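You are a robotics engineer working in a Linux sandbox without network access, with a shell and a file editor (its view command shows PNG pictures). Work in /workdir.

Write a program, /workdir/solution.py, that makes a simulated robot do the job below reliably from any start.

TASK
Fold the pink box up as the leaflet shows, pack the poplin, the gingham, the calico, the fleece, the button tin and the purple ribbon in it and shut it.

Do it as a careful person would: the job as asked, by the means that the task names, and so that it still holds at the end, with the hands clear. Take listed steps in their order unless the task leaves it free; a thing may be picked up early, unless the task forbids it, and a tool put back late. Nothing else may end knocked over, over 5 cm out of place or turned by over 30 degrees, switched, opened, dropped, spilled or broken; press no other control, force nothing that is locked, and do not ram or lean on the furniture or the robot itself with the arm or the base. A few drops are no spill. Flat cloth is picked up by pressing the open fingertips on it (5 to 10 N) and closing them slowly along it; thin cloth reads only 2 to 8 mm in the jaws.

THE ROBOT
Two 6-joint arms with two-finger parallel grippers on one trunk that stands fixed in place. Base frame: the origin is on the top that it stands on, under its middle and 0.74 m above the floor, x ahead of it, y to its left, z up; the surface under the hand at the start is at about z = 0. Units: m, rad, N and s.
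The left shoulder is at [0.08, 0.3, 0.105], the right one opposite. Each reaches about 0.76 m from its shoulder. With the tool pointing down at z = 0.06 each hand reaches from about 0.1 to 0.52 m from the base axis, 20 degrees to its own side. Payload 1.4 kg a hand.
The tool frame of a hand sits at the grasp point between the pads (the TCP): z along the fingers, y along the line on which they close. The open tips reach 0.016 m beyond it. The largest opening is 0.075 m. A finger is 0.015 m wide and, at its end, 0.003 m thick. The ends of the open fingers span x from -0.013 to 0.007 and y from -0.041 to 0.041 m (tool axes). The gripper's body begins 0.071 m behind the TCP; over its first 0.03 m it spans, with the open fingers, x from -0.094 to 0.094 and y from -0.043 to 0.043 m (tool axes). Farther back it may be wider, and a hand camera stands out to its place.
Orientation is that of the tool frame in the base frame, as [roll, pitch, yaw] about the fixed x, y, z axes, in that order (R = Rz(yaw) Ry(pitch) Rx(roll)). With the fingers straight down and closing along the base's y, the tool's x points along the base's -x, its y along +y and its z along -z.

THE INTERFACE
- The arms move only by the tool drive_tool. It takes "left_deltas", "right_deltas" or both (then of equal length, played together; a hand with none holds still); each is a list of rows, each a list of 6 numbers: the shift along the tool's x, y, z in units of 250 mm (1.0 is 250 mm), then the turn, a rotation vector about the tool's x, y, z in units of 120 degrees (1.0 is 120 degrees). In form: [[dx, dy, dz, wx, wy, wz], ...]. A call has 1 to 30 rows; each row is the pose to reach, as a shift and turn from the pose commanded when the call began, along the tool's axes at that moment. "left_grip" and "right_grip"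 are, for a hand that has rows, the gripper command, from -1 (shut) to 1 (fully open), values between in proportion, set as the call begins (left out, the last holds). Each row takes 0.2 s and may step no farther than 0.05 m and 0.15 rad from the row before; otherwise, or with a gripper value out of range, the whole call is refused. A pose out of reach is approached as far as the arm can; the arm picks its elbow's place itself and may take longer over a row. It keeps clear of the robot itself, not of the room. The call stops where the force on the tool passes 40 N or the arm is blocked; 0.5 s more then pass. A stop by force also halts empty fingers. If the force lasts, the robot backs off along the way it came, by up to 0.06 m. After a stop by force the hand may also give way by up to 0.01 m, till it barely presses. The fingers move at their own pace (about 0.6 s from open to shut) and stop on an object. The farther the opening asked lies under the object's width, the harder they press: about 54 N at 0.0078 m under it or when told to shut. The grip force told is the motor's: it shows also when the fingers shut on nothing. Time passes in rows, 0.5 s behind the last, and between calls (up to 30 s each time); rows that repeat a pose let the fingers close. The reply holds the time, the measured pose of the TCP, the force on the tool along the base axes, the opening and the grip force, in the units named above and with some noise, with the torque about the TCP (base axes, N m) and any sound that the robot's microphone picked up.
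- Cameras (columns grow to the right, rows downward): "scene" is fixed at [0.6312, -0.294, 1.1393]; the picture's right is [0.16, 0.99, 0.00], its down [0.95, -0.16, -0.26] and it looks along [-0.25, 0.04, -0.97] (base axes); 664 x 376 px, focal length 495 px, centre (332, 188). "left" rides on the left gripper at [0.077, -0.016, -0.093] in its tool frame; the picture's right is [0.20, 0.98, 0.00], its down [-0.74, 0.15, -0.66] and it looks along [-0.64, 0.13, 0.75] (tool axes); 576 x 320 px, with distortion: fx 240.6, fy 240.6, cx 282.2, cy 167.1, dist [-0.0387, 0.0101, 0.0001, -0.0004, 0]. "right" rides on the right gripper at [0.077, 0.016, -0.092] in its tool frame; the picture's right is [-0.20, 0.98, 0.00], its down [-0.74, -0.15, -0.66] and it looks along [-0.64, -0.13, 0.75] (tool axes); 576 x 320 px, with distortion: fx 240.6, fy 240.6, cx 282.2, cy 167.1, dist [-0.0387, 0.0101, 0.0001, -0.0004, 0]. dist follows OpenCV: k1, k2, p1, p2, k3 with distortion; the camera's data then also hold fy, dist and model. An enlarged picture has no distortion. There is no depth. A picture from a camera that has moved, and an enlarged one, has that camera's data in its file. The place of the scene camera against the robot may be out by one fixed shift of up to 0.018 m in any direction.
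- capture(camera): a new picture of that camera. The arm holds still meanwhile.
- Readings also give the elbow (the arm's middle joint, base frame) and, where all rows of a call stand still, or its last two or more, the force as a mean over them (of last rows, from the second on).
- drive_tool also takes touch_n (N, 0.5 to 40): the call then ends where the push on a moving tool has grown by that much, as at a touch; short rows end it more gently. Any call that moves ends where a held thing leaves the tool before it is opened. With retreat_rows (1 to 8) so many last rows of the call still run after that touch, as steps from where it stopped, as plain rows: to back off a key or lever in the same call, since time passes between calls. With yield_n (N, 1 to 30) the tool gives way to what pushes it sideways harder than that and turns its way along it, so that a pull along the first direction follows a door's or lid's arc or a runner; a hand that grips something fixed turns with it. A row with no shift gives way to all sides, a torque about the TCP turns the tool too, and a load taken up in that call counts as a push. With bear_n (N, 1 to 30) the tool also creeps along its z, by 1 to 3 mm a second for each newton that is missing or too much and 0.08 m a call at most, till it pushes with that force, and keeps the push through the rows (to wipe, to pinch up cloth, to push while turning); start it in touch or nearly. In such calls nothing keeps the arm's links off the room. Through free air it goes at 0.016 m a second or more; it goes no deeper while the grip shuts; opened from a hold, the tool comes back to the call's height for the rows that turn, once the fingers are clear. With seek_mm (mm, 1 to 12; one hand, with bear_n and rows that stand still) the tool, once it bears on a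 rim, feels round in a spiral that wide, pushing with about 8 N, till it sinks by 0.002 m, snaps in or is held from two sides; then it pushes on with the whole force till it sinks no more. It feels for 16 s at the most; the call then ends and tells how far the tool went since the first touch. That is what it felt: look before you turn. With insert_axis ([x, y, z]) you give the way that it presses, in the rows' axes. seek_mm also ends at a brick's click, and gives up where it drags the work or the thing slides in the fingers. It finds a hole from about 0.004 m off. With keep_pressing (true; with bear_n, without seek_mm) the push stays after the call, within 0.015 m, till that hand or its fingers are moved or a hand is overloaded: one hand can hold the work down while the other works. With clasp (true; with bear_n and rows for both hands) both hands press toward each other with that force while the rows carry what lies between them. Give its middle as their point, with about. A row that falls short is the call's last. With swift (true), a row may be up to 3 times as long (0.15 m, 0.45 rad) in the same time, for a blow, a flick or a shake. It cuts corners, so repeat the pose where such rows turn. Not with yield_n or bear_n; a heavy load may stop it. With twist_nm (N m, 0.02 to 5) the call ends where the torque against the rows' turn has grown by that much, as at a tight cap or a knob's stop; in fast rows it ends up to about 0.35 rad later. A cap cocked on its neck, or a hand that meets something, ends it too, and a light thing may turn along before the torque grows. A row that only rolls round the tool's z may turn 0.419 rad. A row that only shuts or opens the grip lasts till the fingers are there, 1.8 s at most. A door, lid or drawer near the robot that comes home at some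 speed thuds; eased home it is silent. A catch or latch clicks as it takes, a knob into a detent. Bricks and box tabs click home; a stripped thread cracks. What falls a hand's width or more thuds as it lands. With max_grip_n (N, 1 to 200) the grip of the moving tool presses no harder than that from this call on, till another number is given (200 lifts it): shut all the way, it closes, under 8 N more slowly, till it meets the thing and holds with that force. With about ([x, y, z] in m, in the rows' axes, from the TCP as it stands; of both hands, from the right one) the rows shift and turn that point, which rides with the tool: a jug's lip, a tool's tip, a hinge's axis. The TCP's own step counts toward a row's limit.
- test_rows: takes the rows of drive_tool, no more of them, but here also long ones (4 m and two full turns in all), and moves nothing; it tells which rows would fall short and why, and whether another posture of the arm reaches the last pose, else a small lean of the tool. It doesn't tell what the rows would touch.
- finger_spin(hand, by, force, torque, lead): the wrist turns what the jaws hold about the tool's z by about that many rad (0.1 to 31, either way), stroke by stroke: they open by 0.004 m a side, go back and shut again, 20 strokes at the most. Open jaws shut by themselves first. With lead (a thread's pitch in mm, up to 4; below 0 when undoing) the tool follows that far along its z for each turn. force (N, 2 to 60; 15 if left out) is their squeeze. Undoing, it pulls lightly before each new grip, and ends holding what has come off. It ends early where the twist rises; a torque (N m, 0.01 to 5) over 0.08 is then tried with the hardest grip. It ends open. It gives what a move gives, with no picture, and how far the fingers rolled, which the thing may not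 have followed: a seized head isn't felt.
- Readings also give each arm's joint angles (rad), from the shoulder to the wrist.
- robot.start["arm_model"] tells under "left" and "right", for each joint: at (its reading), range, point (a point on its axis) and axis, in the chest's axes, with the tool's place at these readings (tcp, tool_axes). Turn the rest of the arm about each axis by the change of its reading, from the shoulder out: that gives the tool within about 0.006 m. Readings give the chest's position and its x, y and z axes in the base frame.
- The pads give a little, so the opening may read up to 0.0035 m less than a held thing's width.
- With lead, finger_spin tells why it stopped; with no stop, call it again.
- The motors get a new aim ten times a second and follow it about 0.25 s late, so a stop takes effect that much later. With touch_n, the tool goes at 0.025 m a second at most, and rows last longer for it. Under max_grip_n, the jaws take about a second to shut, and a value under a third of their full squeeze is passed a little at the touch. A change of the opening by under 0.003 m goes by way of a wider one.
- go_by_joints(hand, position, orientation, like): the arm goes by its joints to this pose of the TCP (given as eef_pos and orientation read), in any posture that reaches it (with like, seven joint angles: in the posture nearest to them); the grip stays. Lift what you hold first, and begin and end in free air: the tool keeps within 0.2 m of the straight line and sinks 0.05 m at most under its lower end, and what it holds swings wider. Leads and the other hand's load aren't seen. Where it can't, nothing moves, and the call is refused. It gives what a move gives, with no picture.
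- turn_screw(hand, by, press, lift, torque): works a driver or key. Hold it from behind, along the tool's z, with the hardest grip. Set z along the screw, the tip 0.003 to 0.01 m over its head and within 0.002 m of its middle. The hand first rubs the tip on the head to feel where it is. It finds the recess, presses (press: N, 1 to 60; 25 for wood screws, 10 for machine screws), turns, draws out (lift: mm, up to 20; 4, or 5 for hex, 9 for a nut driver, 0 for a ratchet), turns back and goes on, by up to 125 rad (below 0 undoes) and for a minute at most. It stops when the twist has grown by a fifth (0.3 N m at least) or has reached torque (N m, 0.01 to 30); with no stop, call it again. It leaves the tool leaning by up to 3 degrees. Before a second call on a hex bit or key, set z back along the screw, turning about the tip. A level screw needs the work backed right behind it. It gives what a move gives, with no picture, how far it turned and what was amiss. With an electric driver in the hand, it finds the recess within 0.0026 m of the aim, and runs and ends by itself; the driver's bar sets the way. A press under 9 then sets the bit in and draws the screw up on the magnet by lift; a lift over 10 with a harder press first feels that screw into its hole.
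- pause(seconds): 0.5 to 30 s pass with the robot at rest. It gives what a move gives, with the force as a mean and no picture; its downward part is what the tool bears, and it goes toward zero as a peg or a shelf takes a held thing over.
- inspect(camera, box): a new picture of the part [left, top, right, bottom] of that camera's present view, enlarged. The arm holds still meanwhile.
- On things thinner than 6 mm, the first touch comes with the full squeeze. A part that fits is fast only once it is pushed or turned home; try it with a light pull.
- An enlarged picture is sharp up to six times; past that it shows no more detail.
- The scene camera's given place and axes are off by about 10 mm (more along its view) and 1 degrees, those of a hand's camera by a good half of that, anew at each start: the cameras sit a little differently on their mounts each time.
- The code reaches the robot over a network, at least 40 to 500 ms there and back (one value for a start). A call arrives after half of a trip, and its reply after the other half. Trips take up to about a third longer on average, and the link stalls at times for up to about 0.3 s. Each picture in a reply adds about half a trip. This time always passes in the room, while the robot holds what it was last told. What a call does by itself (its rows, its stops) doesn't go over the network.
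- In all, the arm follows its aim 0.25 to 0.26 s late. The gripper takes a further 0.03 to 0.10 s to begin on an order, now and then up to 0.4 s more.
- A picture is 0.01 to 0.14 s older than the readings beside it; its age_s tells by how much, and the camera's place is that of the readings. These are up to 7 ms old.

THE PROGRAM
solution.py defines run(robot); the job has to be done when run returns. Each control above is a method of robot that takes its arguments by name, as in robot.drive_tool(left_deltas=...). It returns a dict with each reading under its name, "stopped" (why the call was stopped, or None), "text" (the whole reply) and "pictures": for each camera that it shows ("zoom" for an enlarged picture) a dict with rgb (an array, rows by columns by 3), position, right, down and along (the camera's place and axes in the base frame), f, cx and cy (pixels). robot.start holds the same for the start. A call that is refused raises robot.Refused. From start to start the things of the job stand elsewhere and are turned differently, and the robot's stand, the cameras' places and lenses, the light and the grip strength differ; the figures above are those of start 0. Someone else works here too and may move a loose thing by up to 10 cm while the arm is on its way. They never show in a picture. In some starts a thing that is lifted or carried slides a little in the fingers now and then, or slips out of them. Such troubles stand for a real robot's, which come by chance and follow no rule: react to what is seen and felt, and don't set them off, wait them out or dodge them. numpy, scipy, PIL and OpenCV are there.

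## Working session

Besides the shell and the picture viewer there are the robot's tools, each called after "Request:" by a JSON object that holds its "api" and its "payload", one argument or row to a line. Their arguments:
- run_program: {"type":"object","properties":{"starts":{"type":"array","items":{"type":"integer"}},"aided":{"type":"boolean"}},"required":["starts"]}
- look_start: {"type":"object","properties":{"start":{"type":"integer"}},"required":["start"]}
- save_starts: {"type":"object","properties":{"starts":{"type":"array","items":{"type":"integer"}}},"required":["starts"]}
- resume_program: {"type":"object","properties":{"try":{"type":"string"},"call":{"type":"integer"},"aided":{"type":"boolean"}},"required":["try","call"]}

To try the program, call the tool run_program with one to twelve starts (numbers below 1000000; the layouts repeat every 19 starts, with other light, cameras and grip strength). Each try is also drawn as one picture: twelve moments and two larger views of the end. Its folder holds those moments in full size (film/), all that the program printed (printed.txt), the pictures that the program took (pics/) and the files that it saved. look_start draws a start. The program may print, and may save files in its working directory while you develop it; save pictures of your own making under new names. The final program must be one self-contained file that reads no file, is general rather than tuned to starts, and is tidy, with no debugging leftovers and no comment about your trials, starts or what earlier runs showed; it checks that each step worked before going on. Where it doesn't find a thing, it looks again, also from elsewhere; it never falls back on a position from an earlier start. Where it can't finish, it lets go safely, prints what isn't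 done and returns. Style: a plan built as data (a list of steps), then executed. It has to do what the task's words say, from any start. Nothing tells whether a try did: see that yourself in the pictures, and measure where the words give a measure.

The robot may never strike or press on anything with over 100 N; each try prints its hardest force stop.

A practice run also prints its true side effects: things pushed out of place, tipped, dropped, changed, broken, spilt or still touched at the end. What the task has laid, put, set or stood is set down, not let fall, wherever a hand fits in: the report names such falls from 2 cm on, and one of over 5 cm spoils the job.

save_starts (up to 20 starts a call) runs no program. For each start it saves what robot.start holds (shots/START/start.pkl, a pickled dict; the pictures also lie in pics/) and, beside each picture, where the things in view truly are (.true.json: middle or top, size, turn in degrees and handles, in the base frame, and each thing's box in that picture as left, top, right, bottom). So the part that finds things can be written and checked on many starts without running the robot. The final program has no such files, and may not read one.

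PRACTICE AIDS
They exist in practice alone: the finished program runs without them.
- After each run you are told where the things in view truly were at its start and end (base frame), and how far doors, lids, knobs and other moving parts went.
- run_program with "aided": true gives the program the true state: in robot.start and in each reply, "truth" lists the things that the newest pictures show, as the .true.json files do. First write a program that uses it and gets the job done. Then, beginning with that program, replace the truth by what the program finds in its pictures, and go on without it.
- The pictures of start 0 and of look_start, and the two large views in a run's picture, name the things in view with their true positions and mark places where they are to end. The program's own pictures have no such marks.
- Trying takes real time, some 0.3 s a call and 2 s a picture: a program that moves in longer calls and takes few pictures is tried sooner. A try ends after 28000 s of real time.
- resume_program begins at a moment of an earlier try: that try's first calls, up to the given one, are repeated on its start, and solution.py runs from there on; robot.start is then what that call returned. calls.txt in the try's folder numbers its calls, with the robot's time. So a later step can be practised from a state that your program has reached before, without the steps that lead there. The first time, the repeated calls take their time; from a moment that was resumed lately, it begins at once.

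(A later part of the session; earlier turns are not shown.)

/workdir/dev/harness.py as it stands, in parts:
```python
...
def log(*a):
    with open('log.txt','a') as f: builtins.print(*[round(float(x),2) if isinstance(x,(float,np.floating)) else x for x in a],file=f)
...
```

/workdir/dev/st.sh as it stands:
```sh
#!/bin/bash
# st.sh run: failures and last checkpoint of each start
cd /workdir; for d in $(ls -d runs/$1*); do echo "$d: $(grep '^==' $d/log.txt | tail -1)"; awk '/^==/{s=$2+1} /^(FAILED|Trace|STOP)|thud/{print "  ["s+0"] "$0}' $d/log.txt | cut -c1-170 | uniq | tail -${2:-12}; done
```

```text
truly, at the start (base frame, m): pink box middle [0.255, -0.36, 0.002], turned 170.0 degrees; poplin middle [0.14, 0.035, 0.016], turned 10.0 degrees; pink box inside top [0.255, -0.362, 0.003], turned 170.0 degrees; gingham middle [0.251, 0.047, 0.016], turned 5.0 degrees; calico middle [0.149, -0.042, 0.016], turned 4.0 degrees; fleece middle [0.261, -0.03, 0.016], turned 9.0 degrees; button tin middle [0.165, -0.119, 0.017], turned 7.0 degrees; purple ribbon middle [0.264, -0.107, 0.017], turned 7.0 degrees; pink box left front ear middle [0.39, -0.29, 0.002], turned to 0.0 degrees (shut 90.0, open 0.0); pink box left side middle [0.375, -0.381, 0.002], turned to 0.0 degrees (shut 90.0, open 0.0); pink box front wall middle [0.271, -0.27, 0.002], turned to -0.0 degrees (shut 90.0, open 0.0); pink box wall top middle [0.275, -0.247, 0.002], turned to -0.0 degrees (shut 90.0, open 0.0); pink box inner wall middle [0.278, -0.225, 0.002], turned to 0.0 degrees (shut 90.0, open 0.0); pink box left back ear middle [0.359, -0.47, 0.002], turned to 0.0 degrees (shut 90.0, open 0.0); pink box back wall middle [0.24, -0.45, 0.002], turned to -0.0 degrees (shut 90.0, open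 0.0); pink box right front ear middle [0.152, -0.248, 0.002], turned to 0.0 degrees (shut 90.0, open 0.0)
truly, at the end (base frame, m): pink box middle [0.321, -0.26, 0.002], turned -92.0 degrees; poplin middle [0.326, -0.319, 0.011], turned 179.0 degrees; pink box inside top [0.323, -0.26, 0.003], turned -92.0 degrees; gingham middle [0.326, -0.318, 0.027], turned -3.0 degrees; calico middle [0.329, -0.258, 0.011], turned 1.0 degrees; fleece middle [0.329, -0.259, 0.027], turned 0.0 degrees; button tin middle [0.3, -0.209, 0.012], turned 40.0 degrees; purple ribbon middle [0.358, -0.202, 0.012], turned 53.0 degrees; pink box wall top middle [0.253, -0.257, 0.041], turned to 87.8 degrees (shut 90.0, open 0.0); pink box front wall middle [0.249, -0.257, 0.021], turned to 89.2 degrees (shut 90.0, open 0.0); pink box inner wall middle [0.257, -0.257, 0.022], turned to 91.2 degrees (shut 90.0, open 0.0); pink box right lid wing middle [0.43, -0.371, 0.098], turned to 48.6 degrees (shut 90.0, open 0.0); pink box lid flap middle [0.453, -0.265, 0.16], turned to 86.1 degrees (shut 90.0, open 0.0); pink box left side middle [0.325, -0.158, 0.021], turned to 88.6 degrees (shut 90.0, open 0.0); pink box lid middle [0.444, -0.264, 0.092], turned to 23.9 degrees (shut 90.0, open 0.0); pink box left back ear middle [0.394, -0.183, 0.021], turned to 84.6 degrees (shut 90.0, open 0.0)
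truly, parts that move: pink box left front ear turns from 90 (shut) to 0 (open) degrees: 0 at the start, -34.1 to 136.4 on the way, 89.5 at the end; pink box left side turns from 90 (shut) to 0 (open) degrees: 0 at the start, 0 to 149.5 on the way, 88.6 at the end; pink box front wall turns from 90 (shut) to 0 (open) degrees: -0 at the start, -0.5 to 90.7 on the way, 89.2 at the end; pink box wall top turns from 90 (shut) to 0 (open) degrees: -0 at the start, -0.1 to 98.5 on the way, 87.8 at the end; pink box inner wall turns from 90 (shut) to 0 (open) degrees: 0 at the start, 0 to 108.4 on the way, 91.2 at the end; pink box left back ear turns from 90 (shut) to 0 (open) degrees: 0 at the start, -34.7 to 133 on the way, 84.6 at the end; pink box back wall turns from 90 (shut) to 0 (open) degrees: -0 at the start, -1.7 to 73.2 on the way, 45.5 at the end; pink box right front ear turns from 90 (shut) to 0 (open) degrees: 0 at the start, -28.9 to 149.7 on the way, 89.5 at the end

start 49: the program ran to its end; ended at 625 s after 300 calls; force stops 0; side effects: none; picture: runs/095_start49/film.png
truly, at the start (base frame, m): pink box middle [0.315, -0.271, 0.002], turned 99.0 degrees; poplin middle [0.289, -0.027, 0.016], turned 138.0 degrees; gingham middle [0.211, 0.054, 0.016], turned 133.0 degrees; calico middle [0.345, 0.028, 0.016], turned 132.0 degrees; fleece middle [0.267, 0.109, 0.016], turned 137.0 degrees; button tin middle [0.396, 0.087, 0.017], turned 135.0 degrees; purple ribbon middle [0.326, 0.158, 0.017], turned 135.0 degrees; pink box front wall middle [0.405, -0.257, 0.002], turned to -0.0 degrees (shut 90.0, open 0.0); pink box wall top middle [0.427, -0.253, 0.002], turned to -0.0 degrees (shut 90.0, open 0.0); pink box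 inner wall middle [0.449, -0.25, 0.002], turned to 0.0 degrees (shut 90.0, open 0.0); pink box left front ear middle [0.425, -0.376, 0.002], turned to 0.0 degrees (shut 90.0, open 0.0); pink box left side middle [0.333, -0.39, 0.002], turned to 0.0 degrees (shut 90.0, open 0.0); pink box right front ear middle [0.387, -0.137, 0.002], turned to 0.0 degrees (shut 90.0, open 0.0); pink box back wall middle [0.224, -0.285, 0.002], turned to -0.0 degrees (shut 90.0, open 0.0); pink box right side middle [0.296, -0.151, 0.002], turned to 0.0 degrees (shut 90.0, open 0.0); pink box left back ear middle [0.244, -0.404, 0.002], turned to 0.0 degrees (shut 90.0, open 0.0)
truly, at the end (base frame, m): pink box middle [0.388, -0.357, 0.002], turned 137.0 degrees; poplin middle [0.289, -0.027, 0.016], turned 138.0 degrees; pink box inside top [0.387, -0.358, 0.003], turned 137.0 degrees; gingham middle [0.211, 0.054, 0.016], turned 133.0 degrees; calico middle [0.345, 0.028, 0.016], turned 132.0 degrees; fleece middle [0.267, 0.109, 0.016], turned 137.0 degrees; button tin middle [0.396, 0.087, 0.017], turned 135.0 degrees; purple ribbon middle [0.326, 0.158, 0.017], turned 135.0 degrees; pink box left side middle [0.463, -0.427, 0.021], turned to 85.9 degrees (shut 90.0, open 0.0); pink box left front ear middle [0.53, -0.364, 0.02], turned to -13.4 degrees (shut 90.0, open 0.0); pink box left back ear middle [0.405, -0.496, 0.02], turned to -13.7 degrees (shut 90.0, open 0.0); pink box front wall middle [0.451, -0.29, 0.002], turned to 0.1 degrees (shut 90.0, open 0.0); pink box back wall middle [0.326, -0.423, 0.002], turned to -0.0 degrees (shut 90.0, open 0.0); pink box wall top middle [0.467, -0.274, 0.002], turned to -0.0 degrees (shut 90.0, open 0.0); pink box inner wall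 middle [0.482, -0.257, 0.002], turned to -0.0 degrees (shut 90.0, open 0.0); pink box left lid wing middle [0.346, -0.564, 0.002], turned to 0.6 degrees (shut 90.0, open 0.0)
truly, parts that move: pink box front wall turns from 90 (shut) to 0 (open) degrees: -0 at the start, -0.1 to 0.1 on the way, 0.1 at the end; pink box wall top turns from 90 (shut) to 0 (open) degrees: -0 at the start, -0 to -0 on the way, -0 at the end; pink box inner wall turns from 90 (shut) to 0 (open) degrees: 0 at the start, 0 to 0 on the way, -0 at the end; pink box left front ear turns from 90 (shut) to 0 (open) degrees: 0 at the start, -27.8 to 0.2 on the way, -13.4 at the end; pink box left side turns from 90 (shut) to 0 (open) degrees: 0 at the start, 0 to 148 on the way, 85.9 at the end; pink box right front ear turns from 90 (shut) to 0 (open) degrees: 0 at the start, 0 to 0 on the way, 0 at the end; pink box back wall turns from 90 (shut) to 0 (open) degrees: -0 at the start, -0.9 to 0.5 on the way, -0 at the end; pink box right side turns from 90 (shut) to 0 (open) degrees: 0 at the start, 0 to 116.5 on the way, 66.1 at the end

start 51: the program ran to its end; ended at 1493 s after 825 calls; force stops 0; side effects: none; picture: runs/095_start51/film.png
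truly, at the start (base frame, m): pink box middle [0.338, -0.276, 0.002], turned -158.0 degrees; poplin middle [0.132, 0.081, 0.016], turned 36.0 degrees; pink box inside top [0.338, -0.277, 0.003], turned -158.0 degrees; gingham middle [0.227, 0.141, 0.016], turned 31.0 degrees; calico middle [0.175, 0.015, 0.016], turned 30.0 degrees; fleece middle [0.269, 0.076, 0.016], turned 35.0 degrees; button tin middle [0.223, -0.047, 0.017], turned 33.0 degrees; purple ribbon middle [0.306, 0.008, 0.017], turned 33.0 degrees; pink box back wall middle [0.373, -0.36, 0.002], turned to -0.0 degrees (shut 90.0, open 0.0); pink box left side middle [0.45, -0.23, 0.002], turned to 0.0 degrees (shut 90.0, open 0.0); pink box left back ear middle [0.484, -0.313, 0.002], turned to 0.0 degrees (shut 90.0, open 0.0); pink box front wall middle [0.303, -0.192, 0.002], turned to -0.0 degrees (shut 90.0, open 0.0); pink box lid middle [0.406, -0.44, 0.002], turned to -0.0 degrees (shut 90.0, open 0.0); pink box left lid wing middle [0.51, -0.399, 0.002], turned to 0.0 degrees (shut 90.0, open 0.0); pink box left front ear middle [0.414, -0.144, 0.002], turned to 0.0 degrees (shut 90.0, open 0.0); pink box wall top middle [0.294, -0.17, 0.002], turned to -0.0 degrees (shut 90.0, open 0.0)
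truly, at the end (base frame, m): pink box middle [0.305, -0.205, 0.002], turned -93.0 degrees; poplin middle [0.317, -0.144, 0.011], turned 178.0 degrees; pink box inside top [0.307, -0.205, 0.003], turned -93.0 degrees; gingham middle [0.318, -0.145, 0.027], turned 0.0 degrees; calico middle [0.314, -0.204, 0.011], turned -2.0 degrees; fleece middle [0.312, -0.203, 0.027], turned -4.0 degrees; button tin middle [0.279, -0.262, 0.012], turned -17.0 degrees; purple ribbon middle [0.338, -0.265, 0.012], turned -13.0 degrees; pink box right lid wing middle [0.302, -0.303, 0.024], turned to 87.0 degrees (shut 90.0, open 0.0); pink box right front ear middle [0.233, -0.279, 0.021], turned to 89.5 degrees (shut 90.0, open 0.0); pink box right side middle [0.3, -0.307, 0.021], turned to 89.1 degrees (shut 90.0, open 0.0); pink box wall top middle [0.237, -0.202, 0.041], turned to 87.7 degrees (shut 90.0, open 0.0); pink box lid middle [0.31, -0.206, 0.039], turned to 90.8 degrees (shut 90.0, open 0.0); pink box lid flap middle [0.244, -0.202, 0.022], turned to 89.6 degrees (shut 90.0, open 0.0); pink box inner wall middle [0.241, -0.202, 0.022], turned to 91.3 degrees (shut 90.0, open 0.0); pink box front wall middle [0.233, -0.201, 0.021], turned to 89.2 degrees (shut 90.0, open 0.0)
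truly, parts that move: pink box back wall turns from 90 (shut) to 0 (open) degrees: -0 at the start, -1.2 to 90.6 on the way, 90.6 at the end; pink box left side turns from 90 (shut) to 0 (open) degrees: 0 at the start, 0 to 148.1 on the way, 89.4 at the end; pink box left back ear turns from 90 (shut) to 0 (open) degrees: 0 at the start, -28.7 to 149.6 on the way, 90 at the end; pink box front wall turns from 90 (shut) to 0 (open) degrees: -0 at the start, -0.1 to 89.9 on the way, 89.2 at the end; pink box lid turns from 90 (shut) to 0 (open) degrees: -0 at the start, -0.9 to 90.8 on the way, 90.8 at the end; pink box left lid wing turns from 90 (shut) to 0 (open) degrees: 0 at the start, 0 to 104.1 on the way, 87.1 at the end; pink box left front ear turns from 90 (shut) to 0 (open) degrees: 0 at the start, -28 to 151.5 on the way, 89.5 at the end; pink box wall top turns from 90 (shut) to 0 (open) degrees: -0 at the start, -0 to 98.2 on the way, 87.7 at the end

start 92: the program ran to its end; ended at 396 s after 230 calls; force stops 0; side effects: none; picture: runs/095_start92/film.png
truly, at the start (base frame, m): pink box middle [0.267, -0.214, 0.002], turned 83.0 degrees; poplin middle [0.356, 0.011, 0.016], turned 158.0 degrees; pink box inside top [0.265, -0.214, 0.003], turned 83.0 degrees; gingham middle [0.255, 0.059, 0.016], turned 153.0 degrees; calico middle [0.389, 0.081, 0.016], turned 152.0 degrees; fleece middle [0.288, 0.13, 0.016], turned 157.0 degrees; button tin middle [0.416, 0.155, 0.017], turned 155.0 degrees; purple ribbon middle [0.326, 0.197, 0.017], turned 155.0 degrees; pink box inner wall middle [0.402, -0.231, 0.002], turned to 0.0 degrees (shut 90.0, open 0.0); pink box wall top middle [0.38, -0.228, 0.002], turned to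 -0.0 degrees (shut 90.0, open 0.0); pink box left front ear middle [0.344, -0.345, 0.002], turned to 0.0 degrees (shut 90.0, open 0.0); pink box front wall middle [0.357, -0.225, 0.002], turned to -0.0 degrees (shut 90.0, open 0.0); pink box left side middle [0.252, -0.334, 0.002], turned to 0.0 degrees (shut 90.0, open 0.0); goods board middle [0.338, 0.105, 0.004], turned 155.0 degrees; pink box right front ear middle [0.374, -0.105, 0.002], turned to 0.0 degrees (shut 90.0, open 0.0); pink box right side middle [0.282, -0.093, 0.002], turned to 0.0 degrees (shut 90.0, open 0.0)
truly, at the end (base frame, m): pink box middle [0.267, -0.214, 0.002], turned 83.0 degrees; poplin middle [0.356, 0.011, 0.016], turned 158.0 degrees; pink box inside top [0.265, -0.214, 0.003], turned 83.0 degrees; gingham middle [0.255, 0.059, 0.016], turned 153.0 degrees; calico middle [0.389, 0.081, 0.016], turned 152.0 degrees; fleece middle [0.288, 0.13, 0.016], turned 157.0 degrees; button tin middle [0.416, 0.155, 0.017], turned 155.0 degrees; purple ribbon middle [0.326, 0.197, 0.017], turned 155.0 degrees; pink box inner wall middle [0.402, -0.231, 0.002], turned to 0.0 degrees (shut 90.0, open 0.0); pink box wall top middle [0.38, -0.228, 0.002], turned to -0.0 degrees (shut 90.0, open 0.0); pink box front wall middle [0.357, -0.225, 0.002], turned to -0.0 degrees (shut 90.0, open 0.0); pink box left front ear middle [0.344, -0.345, 0.002], turned to 0.0 degrees (shut 90.0, open 0.0); pink box right front ear middle [0.374, -0.105, 0.002], turned to 0.0 degrees (shut 90.0, open 0.0); pink box left side middle [0.252, -0.334, 0.002], turned to 0.0 degrees (shut 90.0, open 0.0); pink box right side middle [0.282, -0.093, 0.002], turned to 0.0 degrees (shut 90.0, open 0.0); pink box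 back wall middle [0.176, -0.202, 0.002], turned to -0.0 degrees (shut 90.0, open 0.0)
truly, parts that move: pink box inner wall turns from 90 (shut) to 0 (open) degrees: 0 at the start, 0 to 0 on the way, 0 at the end; pink box wall top turns from 90 (shut) to 0 (open) degrees: -0 at the start, -0 to -0 on the way, -0 at the end; pink box left front ear turns from 90 (shut) to 0 (open) degrees: 0 at the start, 0 to 0 on the way, 0 at the end; pink box front wall turns from 90 (shut) to 0 (open) degrees: -0 at the start, -0 to -0 on the way, -0 at the end; pink box left side turns from 90 (shut) to 0 (open) degrees: 0 at the start, 0 to 0 on the way, 0 at the end; pink box right front ear turns from 90 (shut) to 0 (open) degrees: 0 at the start, 0 to 0 on the way, 0 at the end; pink box right side turns from 90 (shut) to 0 (open) degrees: 0 at the start, 0 to 0 on the way, 0 at the end; pink box left back ear turns from 90 (shut) to 0 (open) degrees: 0 at the start, 0 to 0 on the way, 0 at the end

start 52: the program ran to its end; ended at 1483 s after 776 calls; force stops 0; side effects: none; picture: runs/095_start52/film.png
truly, at the start (base frame, m): pink box middle [0.253, -0.203, 0.002], turned 67.0 degrees; poplin middle [0.42, 0.175, 0.016], turned -124.0 degrees; pink box inside top [0.251, -0.203, 0.003], turned 67.0 degrees; gingham middle [0.352, 0.086, 0.016], turned -129.0 degrees; calico middle [0.357, 0.222, 0.016], turned -130.0 degrees; fleece middle [0.29, 0.133, 0.016], turned -125.0 degrees; pink box inner wall middle [0.379, -0.256, 0.002], turned to 0.0 degrees (shut 90.0, open 0.0); pink box wall top middle [0.358, -0.247, 0.002], turned to -0.0 degrees (shut 90.0, open 0.0); pink box front wall middle [0.337, -0.239, 0.002],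 turned to -0.0 degrees (shut 90.0, open 0.0); goods board middle [0.324, 0.177, 0.004], turned -127.0 degrees; pink box right front ear middle [0.385, -0.128, 0.002], turned to 0.0 degrees (shut 90.0, open 0.0); pink box left side middle [0.206, -0.315, 0.002], turned to 0.0 degrees (shut 90.0, open 0.0); pink box right side middle [0.3, -0.092, 0.002], turned to 0.0 degrees (shut 90.0, open 0.0); pink box back wall middle [0.169, -0.168, 0.002], turned to -0.0 degrees (shut 90.0, open 0.0); pink box left back ear middle [0.123, -0.28, 0.002], turned to 0.0 degrees (shut 90.0, open 0.0); pink box right back ear middle [0.216, -0.057, 0.002], turned to 0.0 degrees (shut 90.0, open 0.0)
truly, at the end (base frame, m): pink box middle [0.304, -0.184, 0.002], turned -91.0 degrees; poplin middle [0.31, -0.243, 0.011], turned -178.0 degrees; pink box inside top [0.306, -0.184, 0.003], turned -91.0 degrees; gingham middle [0.31, -0.185, 0.011], turned 178.0 degrees; calico middle [0.308, -0.183, 0.027], turned 178.0 degrees; fleece middle [0.311, -0.241, 0.027], turned -178.0 degrees; button tin middle [0.28, -0.122, 0.012], turned 179.0 degrees; purple ribbon middle [0.341, -0.125, 0.012], turned -165.0 degrees; pink box right lid wing middle [0.305, -0.282, 0.024], turned to 87.0 degrees (shut 90.0, open 0.0); pink box right side middle [0.303, -0.286, 0.021], turned to 89.1 degrees (shut 90.0, open 0.0); pink box right front ear middle [0.235, -0.26, 0.021], turned to 89.5 degrees (shut 90.0, open 0.0); pink box wall top middle [0.236, -0.183, 0.041], turned to 88.5 degrees (shut 90.0, open 0.0); pink box lid middle [0.309, -0.184, 0.039], turned to 91.1 degrees (shut 90.0, open 0.0); pink box right back ear middle [0.371, -0.264, 0.021], turned to 90.0 degrees (shut 90.0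, open 0.0); pink box lid flap middle [0.243, -0.183, 0.021], turned to 89.3 degrees (shut 90.0, open 0.0); pink box inner wall middle [0.239, -0.183, 0.022], turned to 90.5 degrees (shut 90.0, open 0.0)
truly, parts that move: pink box inner wall turns from 90 (shut) to 0 (open) degrees: 0 at the start, 0 to 109.8 on the way, 90.5 at the end; pink box wall top turns from 90 (shut) to 0 (open) degrees: -0 at the start, -0 to 98.5 on the way, 88.5 at the end; pink box front wall turns from 90 (shut) to 0 (open) degrees: -0 at the start, -0 to 90.7 on the way, 89.2 at the end; pink box right front ear turns from 90 (shut) to 0 (open) degrees: 0 at the start, -30.9 to 149.7 on the way, 89.5 at the end; pink box left side turns from 90 (shut) to 0 (open) degrees: 0 at the start, 0 to 148.2 on the way, 89.1 at the end; pink box right side turns from 90 (shut) to 0 (open) degrees: 0 at the start, 0 to 148.7 on the way, 89.1 at the end; pink box back wall turns from 90 (shut) to 0 (open) degrees: -0 at the start, -1.2 to 90.6 on the way, 90.6 at the end; pink box left back ear turns from 90 (shut) to 0 (open) degrees: 0 at the start, -29.3 to 151.4 on the way, 90.1 at the end

start 54: the program ran to its end; ended at 1787 s after 836 calls; force stops 0; side effects: none; picture: runs/095_start54/film.png
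truly, at the start (base frame, m): pink box middle [0.267, -0.214, 0.002], turned 83.0 degrees; poplin middle [0.356, 0.011, 0.016], turned 158.0 degrees; pink box inside top [0.265, -0.214, 0.003], turned 83.0 degrees; gingham middle [0.255, 0.059, 0.016], turned 153.0 degrees; calico middle [0.389, 0.081, 0.016], turned 152.0 degrees; button tin middle [0.416, 0.155, 0.017], turned 155.0 degrees; pink box inner wall middle [0.402, -0.231, 0.002], turned to 0.0 degrees (shut 90.0, open 0.0); pink box wall top middle [0.38, -0.228, 0.002], turned to -0.0 degrees (shut 90.0, open 0.0); pink box left front ear middle [0.344, -0.345, 0.002], turned to 0.0 degrees (shut 90.0, open 0.0); pink box front wall middle [0.357, -0.225, 0.002], turned to -0.0 degrees (shut 90.0, open 0.0); pink box left side middle [0.252, -0.334, 0.002], turned to 0.0 degrees (shut 90.0, open 0.0); goods board middle [0.338, 0.105, 0.004], turned 155.0 degrees; pink box right front ear middle [0.374, -0.105, 0.002], turned to 0.0 degrees (shut 90.0, open 0.0); pink box right side middle [0.282, -0.093, 0.002], turned to 0.0 degrees (shut 90.0, open 0.0); pink box left back ear middle [0.162, -0.322, 0.002], turned to 0.0 degrees (shut 90.0, open 0.0); pink box back wall middle [0.176, -0.202, 0.002], turned to -0.0 degrees (shut 90.0, open 0.0)
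truly, at the end (base frame, m): pink box middle [0.312, -0.2, 0.002], turned -91.0 degrees; poplin middle [0.318, -0.203, 0.011], turned -2.0 degrees; pink box inside top [0.313, -0.2, 0.003], turned -91.0 degrees; gingham middle [0.32, -0.201, 0.027], turned -1.0 degrees; calico middle [0.321, -0.142, 0.011], turned 180.0 degrees; fleece middle [0.324, -0.143, 0.027], turned 177.0 degrees; button tin middle [0.29, -0.258, 0.012], turned 116.0 degrees; purple ribbon middle [0.339, -0.258, 0.012], turned 103.0 degrees; pink box right lid wing middle [0.312, -0.298, 0.025], turned to 86.9 degrees (shut 90.0, open 0.0); pink box right side middle [0.31, -0.302, 0.021], turned to 89.0 degrees (shut 90.0, open 0.0); pink box lid middle [0.316, -0.2, 0.04], turned to 90.2 degrees (shut 90.0, open 0.0); pink box wall top middle [0.243, -0.199, 0.041], turned to 86.1 degrees (shut 90.0, open 0.0); pink box right back ear middle [0.378, -0.281, 0.021], turned to 90.1 degrees (shut 90.0, open 0.0); pink box lid flap middle [0.25, -0.199, 0.023], turned to 90.1 degrees (shut 90.0, open 0.0); pink box inner wall middle [0.247, -0.199, 0.022], turned to 92.8 degrees (shut 90.0, open 0.0); pink box front wall middle [0.24, -0.199, 0.021], turned to 89.2 degrees (shut 90.0, open 0.0)
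truly, parts that move: pink box inner wall turns from 90 (shut) to 0 (open) degrees: 0 at the start, 0 to 107.9 on the way, 92.8 at the end; pink box wall top turns from 90 (shut) to 0 (open) degrees: -0 at the start, -0 to 98.4 on the way, 86.1 at the end; pink box left front ear turns from 90 (shut) to 0 (open) degrees: 0 at the start, -31.2 to 148 on the way, 89.5 at the end; pink box front wall turns from 90 (shut) to 0 (open) degrees: -0 at the start, -0.4 to 91 on the way, 89.2 at the end; pink box left side turns from 90 (shut) to 0 (open) degrees: 0 at the start, 0 to 148.8 on the way, 89.5 at the end; pink box right front ear turns from 90 (shut) to 0 (open) degrees: 0 at the start, -28.9 to 150 on the way, 89.5 at the end; pink box right side turns from 90 (shut) to 0 (open) degrees: 0 at the start, 0 to 148.3 on the way, 89 at the end; pink box left back ear turns from 90 (shut) to 0 (open) degrees: 0 at the start, -31.9 to 151.5 on the way, 90.1 at the end
```

```bash
cd /workdir; dev/st.sh 095 8; cat /tmp/t11.txt | cut -c1-120 | head -20
```

```text
runs/095_start38: == 25 shut the lid call 789 t 1469.4
  [1] STOP 136 stopped in row 22 (right hand): the force on the tool passed its limit at 40 N (the readings are from after the stop); the commanded pose is now the m
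  [1] FAILED 136 move_together a move was cut short (stopped in row 22 (right hand): the force on the tool passed its limit at 40 N (the readings are from after the stop)
  [25] STOP 773 stopped in row 2 (right hand): the held thing left the tool; the commanded pose is now the measured one
  [25] FAILED 773 move_together something has slipped from the jaws
  [25] STOP 775 stopped in row 2 (right hand): the held thing left the tool; the commanded pose is now the measured one
  [25] FAILED 775 move_together something has slipped from the jaws
runs/095_start39: == 25 shut the lid call 783 t 1585.3
  [10] FAILED 334 move_together something has slipped from the jaws
  [10] STOP 335 stopped in row 4 (right hand): the held thing left the tool; the commanded pose is now the measured one
  [10] FAILED 335 move_together something has slipped from the jaws
  [14] FAILED 468 expect the back wall stands at 27 degrees
  [25] STOP 767 stopped in row 2 (right hand): the held thing left the tool; the commanded pose is now the measured one
  [25] FAILED 767 move_together something has slipped from the jaws
  [25] STOP 769 stopped in row 2 (right hand): the held thing left the tool; the commanded pose is now the measured one
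  [25] FAILED 769 move_together something has slipped from the jaws
runs/095_start41: == 10 roll the front wall in call 344 t 752.7
  [10] FAILED 332 move_together something has slipped from the jaws
  [11] FAILED 352 seat_wall the front wall's tabs have not clicked home
  [11] FAILED 364 seat_wall the front wall's tabs have not clicked home
  [11] FAILED 376 seat_wall the front wall's tabs have not clicked home
  [11] FAILED 388 seat_wall the front wall's tabs have not clicked home
  [11] FAILED 406 check_box the box has moved
  [11] FAILED 424 check_box the box has moved
  [11] Trace check_box:1427 < come_to_box:1431 < seat_wall:1548 < carry_out:1802 <run_path>.Failed: the box has moved
runs/095_start42: == 16 fold the right wing call 644 t 1289.0
  [17] FAILED 651 pinch the jaws have missed the card
  [17] STOP 667 stopped in row 12 (left hand): the held thing left the tool; the commanded pose is now the measured one
  [17] FAILED 667 move_together something has slipped from the jaws
  [17] FAILED 696 pinch the jaws have missed the card
  [17] FAILED 710 pinch the jaws have missed the card
  [17] FAILED 724 pinch the jaws have missed the card
  [17] FAILED 752 pinch the jaws have missed the card
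  [17] Trace pinch:1482 < fold:1514 < carry_out:1802 <run_path>.Failed: the jaws have missed the card
runs/095_start43: == 10 roll the front wall in call 389 t 817.4
  [11] FAILED 396 seat_wall the front wall's tabs have not clicked home
  [11] FAILED 408 seat_wall the front wall's tabs have not clicked home
  [11] FAILED 420 seat_wall the front wall's tabs have not clicked home
  [11] FAILED 432 seat_wall the front wall's tabs have not clicked home
  [11] FAILED 440 check_box the box has moved
  [11] FAILED 451 seat_wall the front wall's tabs have not clicked home
  [11] Trace seat_wall:1555 < carry_out:1802 <run_path>.Failed: the front wall's tabs have not clicked home
runs/095_start45: == 10 roll the front wall in call 455 t 826.4
  [10] FAILED 443 move_together something has slipped from the jaws
  [11] FAILED 464 seat_wall the front wall's tabs have not clicked home
  [11] FAILED 476 seat_wall the front wall's tabs have not clicked home
  [11] FAILED 488 seat_wall the front wall's tabs have not clicked home
  [11] FAILED 500 seat_wall the front wall's tabs have not clicked home
  [11] FAILED 523 seat_wall the front wall's tabs have not clicked home
  [11] FAILED 545 seat_wall the front wall's tabs have not clicked home
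  [11] Trace seat_wall:1555 < carry_out:1802 <run_path>.Failed: the front wall's tabs have not clicked home
runs/095_start47: == 23 pack the purple ribbon call 883 t 1941.3
  [20] FAILED 771 easiest the work is out of the left arm's reach
  [24] FAILED 901 move_together a move was cut short (out of reach)
  [24] FAILED 948 move_together a move was cut short (out of reach)
  [24] FAILED 972 move_together a move was cut short (out of reach)
  [24] FAILED 996 move_together a move was cut short (out of reach)
  [24] FAILED 1020 move_together a move was cut short (out of reach)
  [24] FAILED 1044 move_together a move was cut short (out of reach)
  [24] Trace move_together:310 < _move:1871 < move:281 < swing_lid:1704 < tuck_wings:1717 < carry_out:1802 <run_path>.Failed: a move was cut short (out of reach)
runs/095_start49: == 4 fold the right side up call 215 t 442.8
  [5] FAILED 233 check_box the box has moved
  [5] FAILED 252 check_box the box has moved
  [5] FAILED 262 check_box the box has moved
  [5] FAILED 272 check_box the box has moved
  [5] FAILED 286 check_box the box has moved
  [5] FAILED 300 check_box the box has moved
  [5] Trace check_box:1427 < come_to_box:1431 < pinch:1478 < bring:1502 < carry_out:1801 <run_path>.Failed: the box has moved
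runs/095_start51: == 25 shut the lid call 825 t 1492.8
  [10] STOP 399 stopped in row 2 (right hand): the held thing left the tool; the commanded pose is now the measured one
  [10] FAILED 399 move_together something has slipped from the jaws
runs/095_start52: == 25 shut the lid call 776 t 1482.7
  [10] STOP 351 stopped in row 3 (right hand): the held thing left the tool; the commanded pose is now the measured one
  [10] FAILED 351 move_together something has slipped from the jaws
  [10] STOP 352 stopped in row 3 (right hand): the held thing left the tool; the commanded pose is now the measured one
  [10] FAILED 352 move_together something has slipped from the jaws
  [25] STOP 760 stopped in row 2 (right hand): the held thing left the tool; the commanded pose is now the measured one
  [25] FAILED 760 move_together something has slipped from the jaws
  [25] STOP 762 stopped in row 2 (right hand): the held thing left the tool; the commanded pose is now the measured one
  [25] FAILED 762 move_together something has slipped from the jaws
runs/095_start54: == 25 shut the lid call 836 t 1787.1
  [10] STOP 359 stopped in row 2 (right hand): the held thing left the tool; the commanded pose is now the measured one
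  [10] FAILED 359 move_together something has slipped from the jaws
  [13] FAILED 455 expect the left back ear stands at 70 degrees
  [14] FAILED 526 expect the back wall stands at 26 degrees
  [25] STOP 819 stopped in row 2 (right hand): the held thing left the tool; the commanded pose is now the measured one
  [25] FAILED 819 move_together something has slipped from the jaws
  [25] STOP 821 stopped in row 2 (right hand): the held thing left the tool; the commanded pose is now the measured one
  [25] FAILED 821 move_together something has slipped from the jaws
runs/095_start92: 
  [0] FAILED 116 fit_arm_and_blank the blank is not to be seen
  [0] FAILED 154 fit_arm the right camera does not find the blank
  [0] FAILED 154 fit_arm_and_blank the blank is not to be seen
  [0] FAILED 192 fit_arm the right camera does not find the blank
  [0] FAILED 192 fit_arm_and_blank the blank is not to be seen
  [0] FAILED 230 fit_arm the right camera does not find the blank
  [0] FAILED 230 fit_arm_and_blank the blank is not to be seen
  [0] Trace fit_arm_and_blank:793 < calibrate:1384 < carry_out:1802 <run_path>.Failed: the blank is not to be seen
0 left button tin 0.33 [0.38 0.17] (np.float64(0.051), 'gingham')
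0 right calico 0.54 [ 0.53 -0.27] (np.float64(0.056), 'pink box left side')
0 right button tin 0.20 [ 0.44 -0.16] (np.float64(0.051), 'pink box left front ear')
1 left calico 0.20 [0.51 0.35] (np.float64(0.326), 'poplin')
1 right calico 0.33 [ 0.52 -0.31] (np.float64(0.106), 'pink box inner wall')
1 right button tin 0.18 [ 0.41 -0.36] (np.float64(0.046), 'pink box left front ear')
2 left calico 0.37 [0.42 0.4 ] (np.float64(0.269), 'poplin')
2 right gingham 0.18 [ 0.39 -0.33] (np.float64(0.029), 'pink box back wall')
2 right calico 0.20 [ 0.55 -0.26] (np.float64(0.076), 'pink box left back ear')
3 left calico 0.22 [0.49 0.27] (np.float64(0.172), 'button tin')
3 right calico 0.29 [ 0.5 -0.1] (np.float64(0.144), 'poplin')
4 left calico 0.39 [0.51 0.25] (np.float64(0.144), 'purple ribbon')
4 right poplin 0.21 [ 0.43 -0.16] (np.float64(0.06), 'pink box right front ear')
4 right gingham 0.18 [ 0.4  -0.19] (np.float64(0.063), 'pink box wall top')
4 right calico 0.42 [ 0.52 -0.24] (np.float64(0.117), 'pink box inner wall')
4 right button tin 0.22 [ 0.39 -0.15] (np.float64(0.028), 'pink box right front ear')
5 left calico 0.25 [0.54 0.34] (np.float64(0.283), 'gingham')
5 left button tin 0.26 [0.37 0.17] (np.float64(0.046), 'gingham')
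5 right gingham 0.21 [ 0.45 -0.21] (np.float64(0.033), 'pink box right front ear')
6 left calico 0.27 [0.5  0.34] (np.float64(0.232), 'gingham')
```

```bash
cd /workdir && cat > dev/seg.sh <<'E'
#!/bin/bash
# seg.sh run start step [strip]
awk -v a="== $(($3-1)) " -v b="== $3 " 'BEGIN{p=('$3'==0)} index($0,a)==1{p=1} p{print} index($0,b)==1{p=0}' /workdir/runs/$1_start$2/log.txt | grep -v '  way\|^STOP.*left the tool\|FAILED.*slipped' | sed "s/ \(${4:-XX}\)-\?[0-9]*//g" | cut -c1-170
E
chmod +x dev/seg.sh; for s in 41 43 45; do echo "--- $s"; dev/seg.sh 095 $s 10 'LS\|RS\|LBE\|RBE\|LFE\|RFE' | tail -n +14 | sed 's/lag ([^)]*)//' | head -16; done;  for s in 38 39 42 47 51 52 54; do echo "--- $s"; dev/seg.sh 095 $s 10 'LS\|RS\|LBE\|RBE\|LFE\|RFE\|FW' | tail -n +15 | grep -o 'gap.*' | sed 's/T\[[^]]*\] //; s/gap //' | tr '\n' '|'; echo; done
```

```text
--- 41
   . 332 brush r tip (-0 -62 13)  F (-2 -0 1) gap 26.8/2.0 T[350 -391 -176.0 0] FW90 WT97 IW50
   . 333 brush r tip (0 -63 12)  F (-0 1 7) gap 23.4/3.3 T[350 -392 -176.0 0] FW90 WT98 IW54
   . 334 brush r tip (1 -63 9)  F (-1 0 10) gap 23.6/4.7 T[350 -391 -176.0 0] FW90 WT98 IW55
   . 335 brush r tip (0 -63 10)  F (-0 1 1) gap 23.6/5.2 T[350 -392 -176.0 0] FW90 WT98 IW56
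   . 336 brush r tip (-0 -62 11)  F (-0 -0 1) gap 8.6/38.2 T[352 -399 -176.0 0] FW90 WT72 IW108
   . 337 grip r tip (0 -63 11)  F (-0 0 0) gap 13.7/0.1 T[352 -398 -176.0 0] FW90 WT70 IW107
   . 338 grip r tip (0 -63 9)  F (-0 -0 0) gap 21.7/0.1 T[352 -398 -176.0 0] FW90 WT70 IW107
   . 339 roll r tip (2 -64 57)  F (-0 -0 -1) gap 21.7/0.1 T[352 -398 -176.0 0] FW90 WT70 IW107
 fit 343 0.88 d6/0.0 E[354 -405 -175.2] FW90 | T[352 -398 -176.0 0] FW90 WT70 IW107
== 10 roll the front wall in call 344 t 752.7
--- 43
   . 379 brush r tip (-3 -61 11)  F (-1 1 9) gap 23.2/5.8 T[363 -397 -176.0 0] FW90 WT98 IW55
   . 380 brush r tip (-3 -61 11)  F (0 -0 0) gap 23.2/5.4 T[363 -397 -176.0 0] FW90 WT98 IW55
   . 381 brush r tip (-3 -61 12)  F (0 -0 1) gap 8.4/54.2 T[365 -404 -175.0 1] FW90 WT71 IW109
   . 382 grip r tip (-3 -61 12)  F (1 -0 -0) gap 14.3/0.1 T[365 -404 -175.0 0] FW90 WT70 IW108
   . 383 grip r tip (-4 -61 12)  F (-0 -0 0) gap 22.3/0.1 T[365 -404 -175.0 0] FW90 WT70 IW108
   . 384 roll r tip (-2 -61 58)  F (1 1 -2) gap 22.3/0.0 T[365 -404 -175.0 0] FW90 WT70 IW108
 fit 388 0.92 d8/0.3 E[354 -398 -175.6] FW91 | T[365 -404 -175.0 0] FW90 WT70 IW108
== 10 roll the front wall in call 389 t 817.4
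--- 45
   . 443 brush r tip (-2 -62 15)  F (-2 -0 2) gap 26.8/3.5 T[359 -380 -174.0 0] FW90 WT97 IW49
   . 444 brush r tip (-1 -62 12)  F (-0 0 5) gap 23.2/2.5 T[359 -380 -174.0 0] FW90 WT98 IW55
   . 445 brush r tip (-1 -62 9)  F (0 1 10) gap 23.8/5.1 T[359 -380 -174.0 0] FW90 WT98 IW56
   . 446 brush r tip (-2 -62 10)  F (1 1 1) gap 23.8/5.0 T[359 -380 -174.0 0] FW90 WT98 IW56
   . 447 brush r tip (-2 -62 11)  F (1 -0 1) gap 8.5/50.3 T[360 -388 -174.0 0] FW90 WT71 IW109
   . 448 grip r tip (-3 -63 11)  F (0 -0 0) gap 14.5/0.0 T[360 -386 -174.0 0] FW90 WT70 IW108
   . 449 grip r tip (-2 -63 10)  F (1 -0 0) gap 22.6/0.1 T[360 -386 -174.0 0] FW90 WT70 IW108
   . 450 roll r tip (-0 -63 57)  F (1 1 -2) gap 22.6/0.0 T[360 -386 -174.0 0] FW90 WT70 IW108
 fit 454 0.92 d7/0.4 E[355 -395 -174.2] FW87 | T[360 -386 -174.0 0] FW90 WT70 IW108
== 10 roll the front wall in call 455 t 826.4
--- 38
23.6/3.9 WT98 IW59|8.4/51.9 WT72 IW108|14.3/0.0 WT78 IW101|22.3/0.1 WT78 IW101|22.3/0.0 WT78 IW101|
--- 39
24.3/4.5 WT88 IW69|28.9/7.8 WT89 IW60|23.6/3.2 WT93 IW65|8.4/47.0 WT73 IW108|14.4/0.0 WT78 IW101|22.4/0.1 WT78 IW101|22.4/0.0 WT78 IW101|
--- 42
23.0/0.1 WT81 IW81|23.4/3.6 WT84 IW74|8.6/40.6 WT72 IW108|15.1/7.9 WT74 IW97|13.0/0.4 WT70 IW104|9.4/6.4 WT71 IW109|14.0/0.1 WT76 IW103|22.3/0.0 WT76 IW103|22.3/0.2 WT76 IW103|
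--- 47
23.6/3.7 WT98 IW58|23.6/3.7 WT98 IW58|8.3/56.5 WT72 IW108|14.5/0.0 WT78 IW101|22.4/0.0 WT78 IW101|22.4/0.0 WT78 IW101|
--- 51
23.4/4.3 WT98 IW56|23.4/5.0 WT98 IW56|8.6/46.1 WT73 IW107|14.4/0.0 WT78 IW101|21.5/0.0 WT78 IW100|21.5/0.0 WT78 IW100|
--- 52
23.3/4.5 WT98 IW55|23.3/4.5 WT98 IW55|23.1/4.2 WT98 IW56|8.5/46.6 WT70 IW110|14.6/2.7 WT72 IW98|9.5/3.8 WT74 IW106|13.6/0.0 WT77 IW102|21.6/0.0 WT77 IW102|21.6/0.1 WT77 IW102|
--- 54
23.8/6.6 WT97 IW60|23.8/5.6 WT97 IW60|8.4/59.2 WT72 IW108|14.2/0.1 WT78 IW101|22.3/0.1 WT78 IW101|22.3/0.1 WT78 IW101|
```

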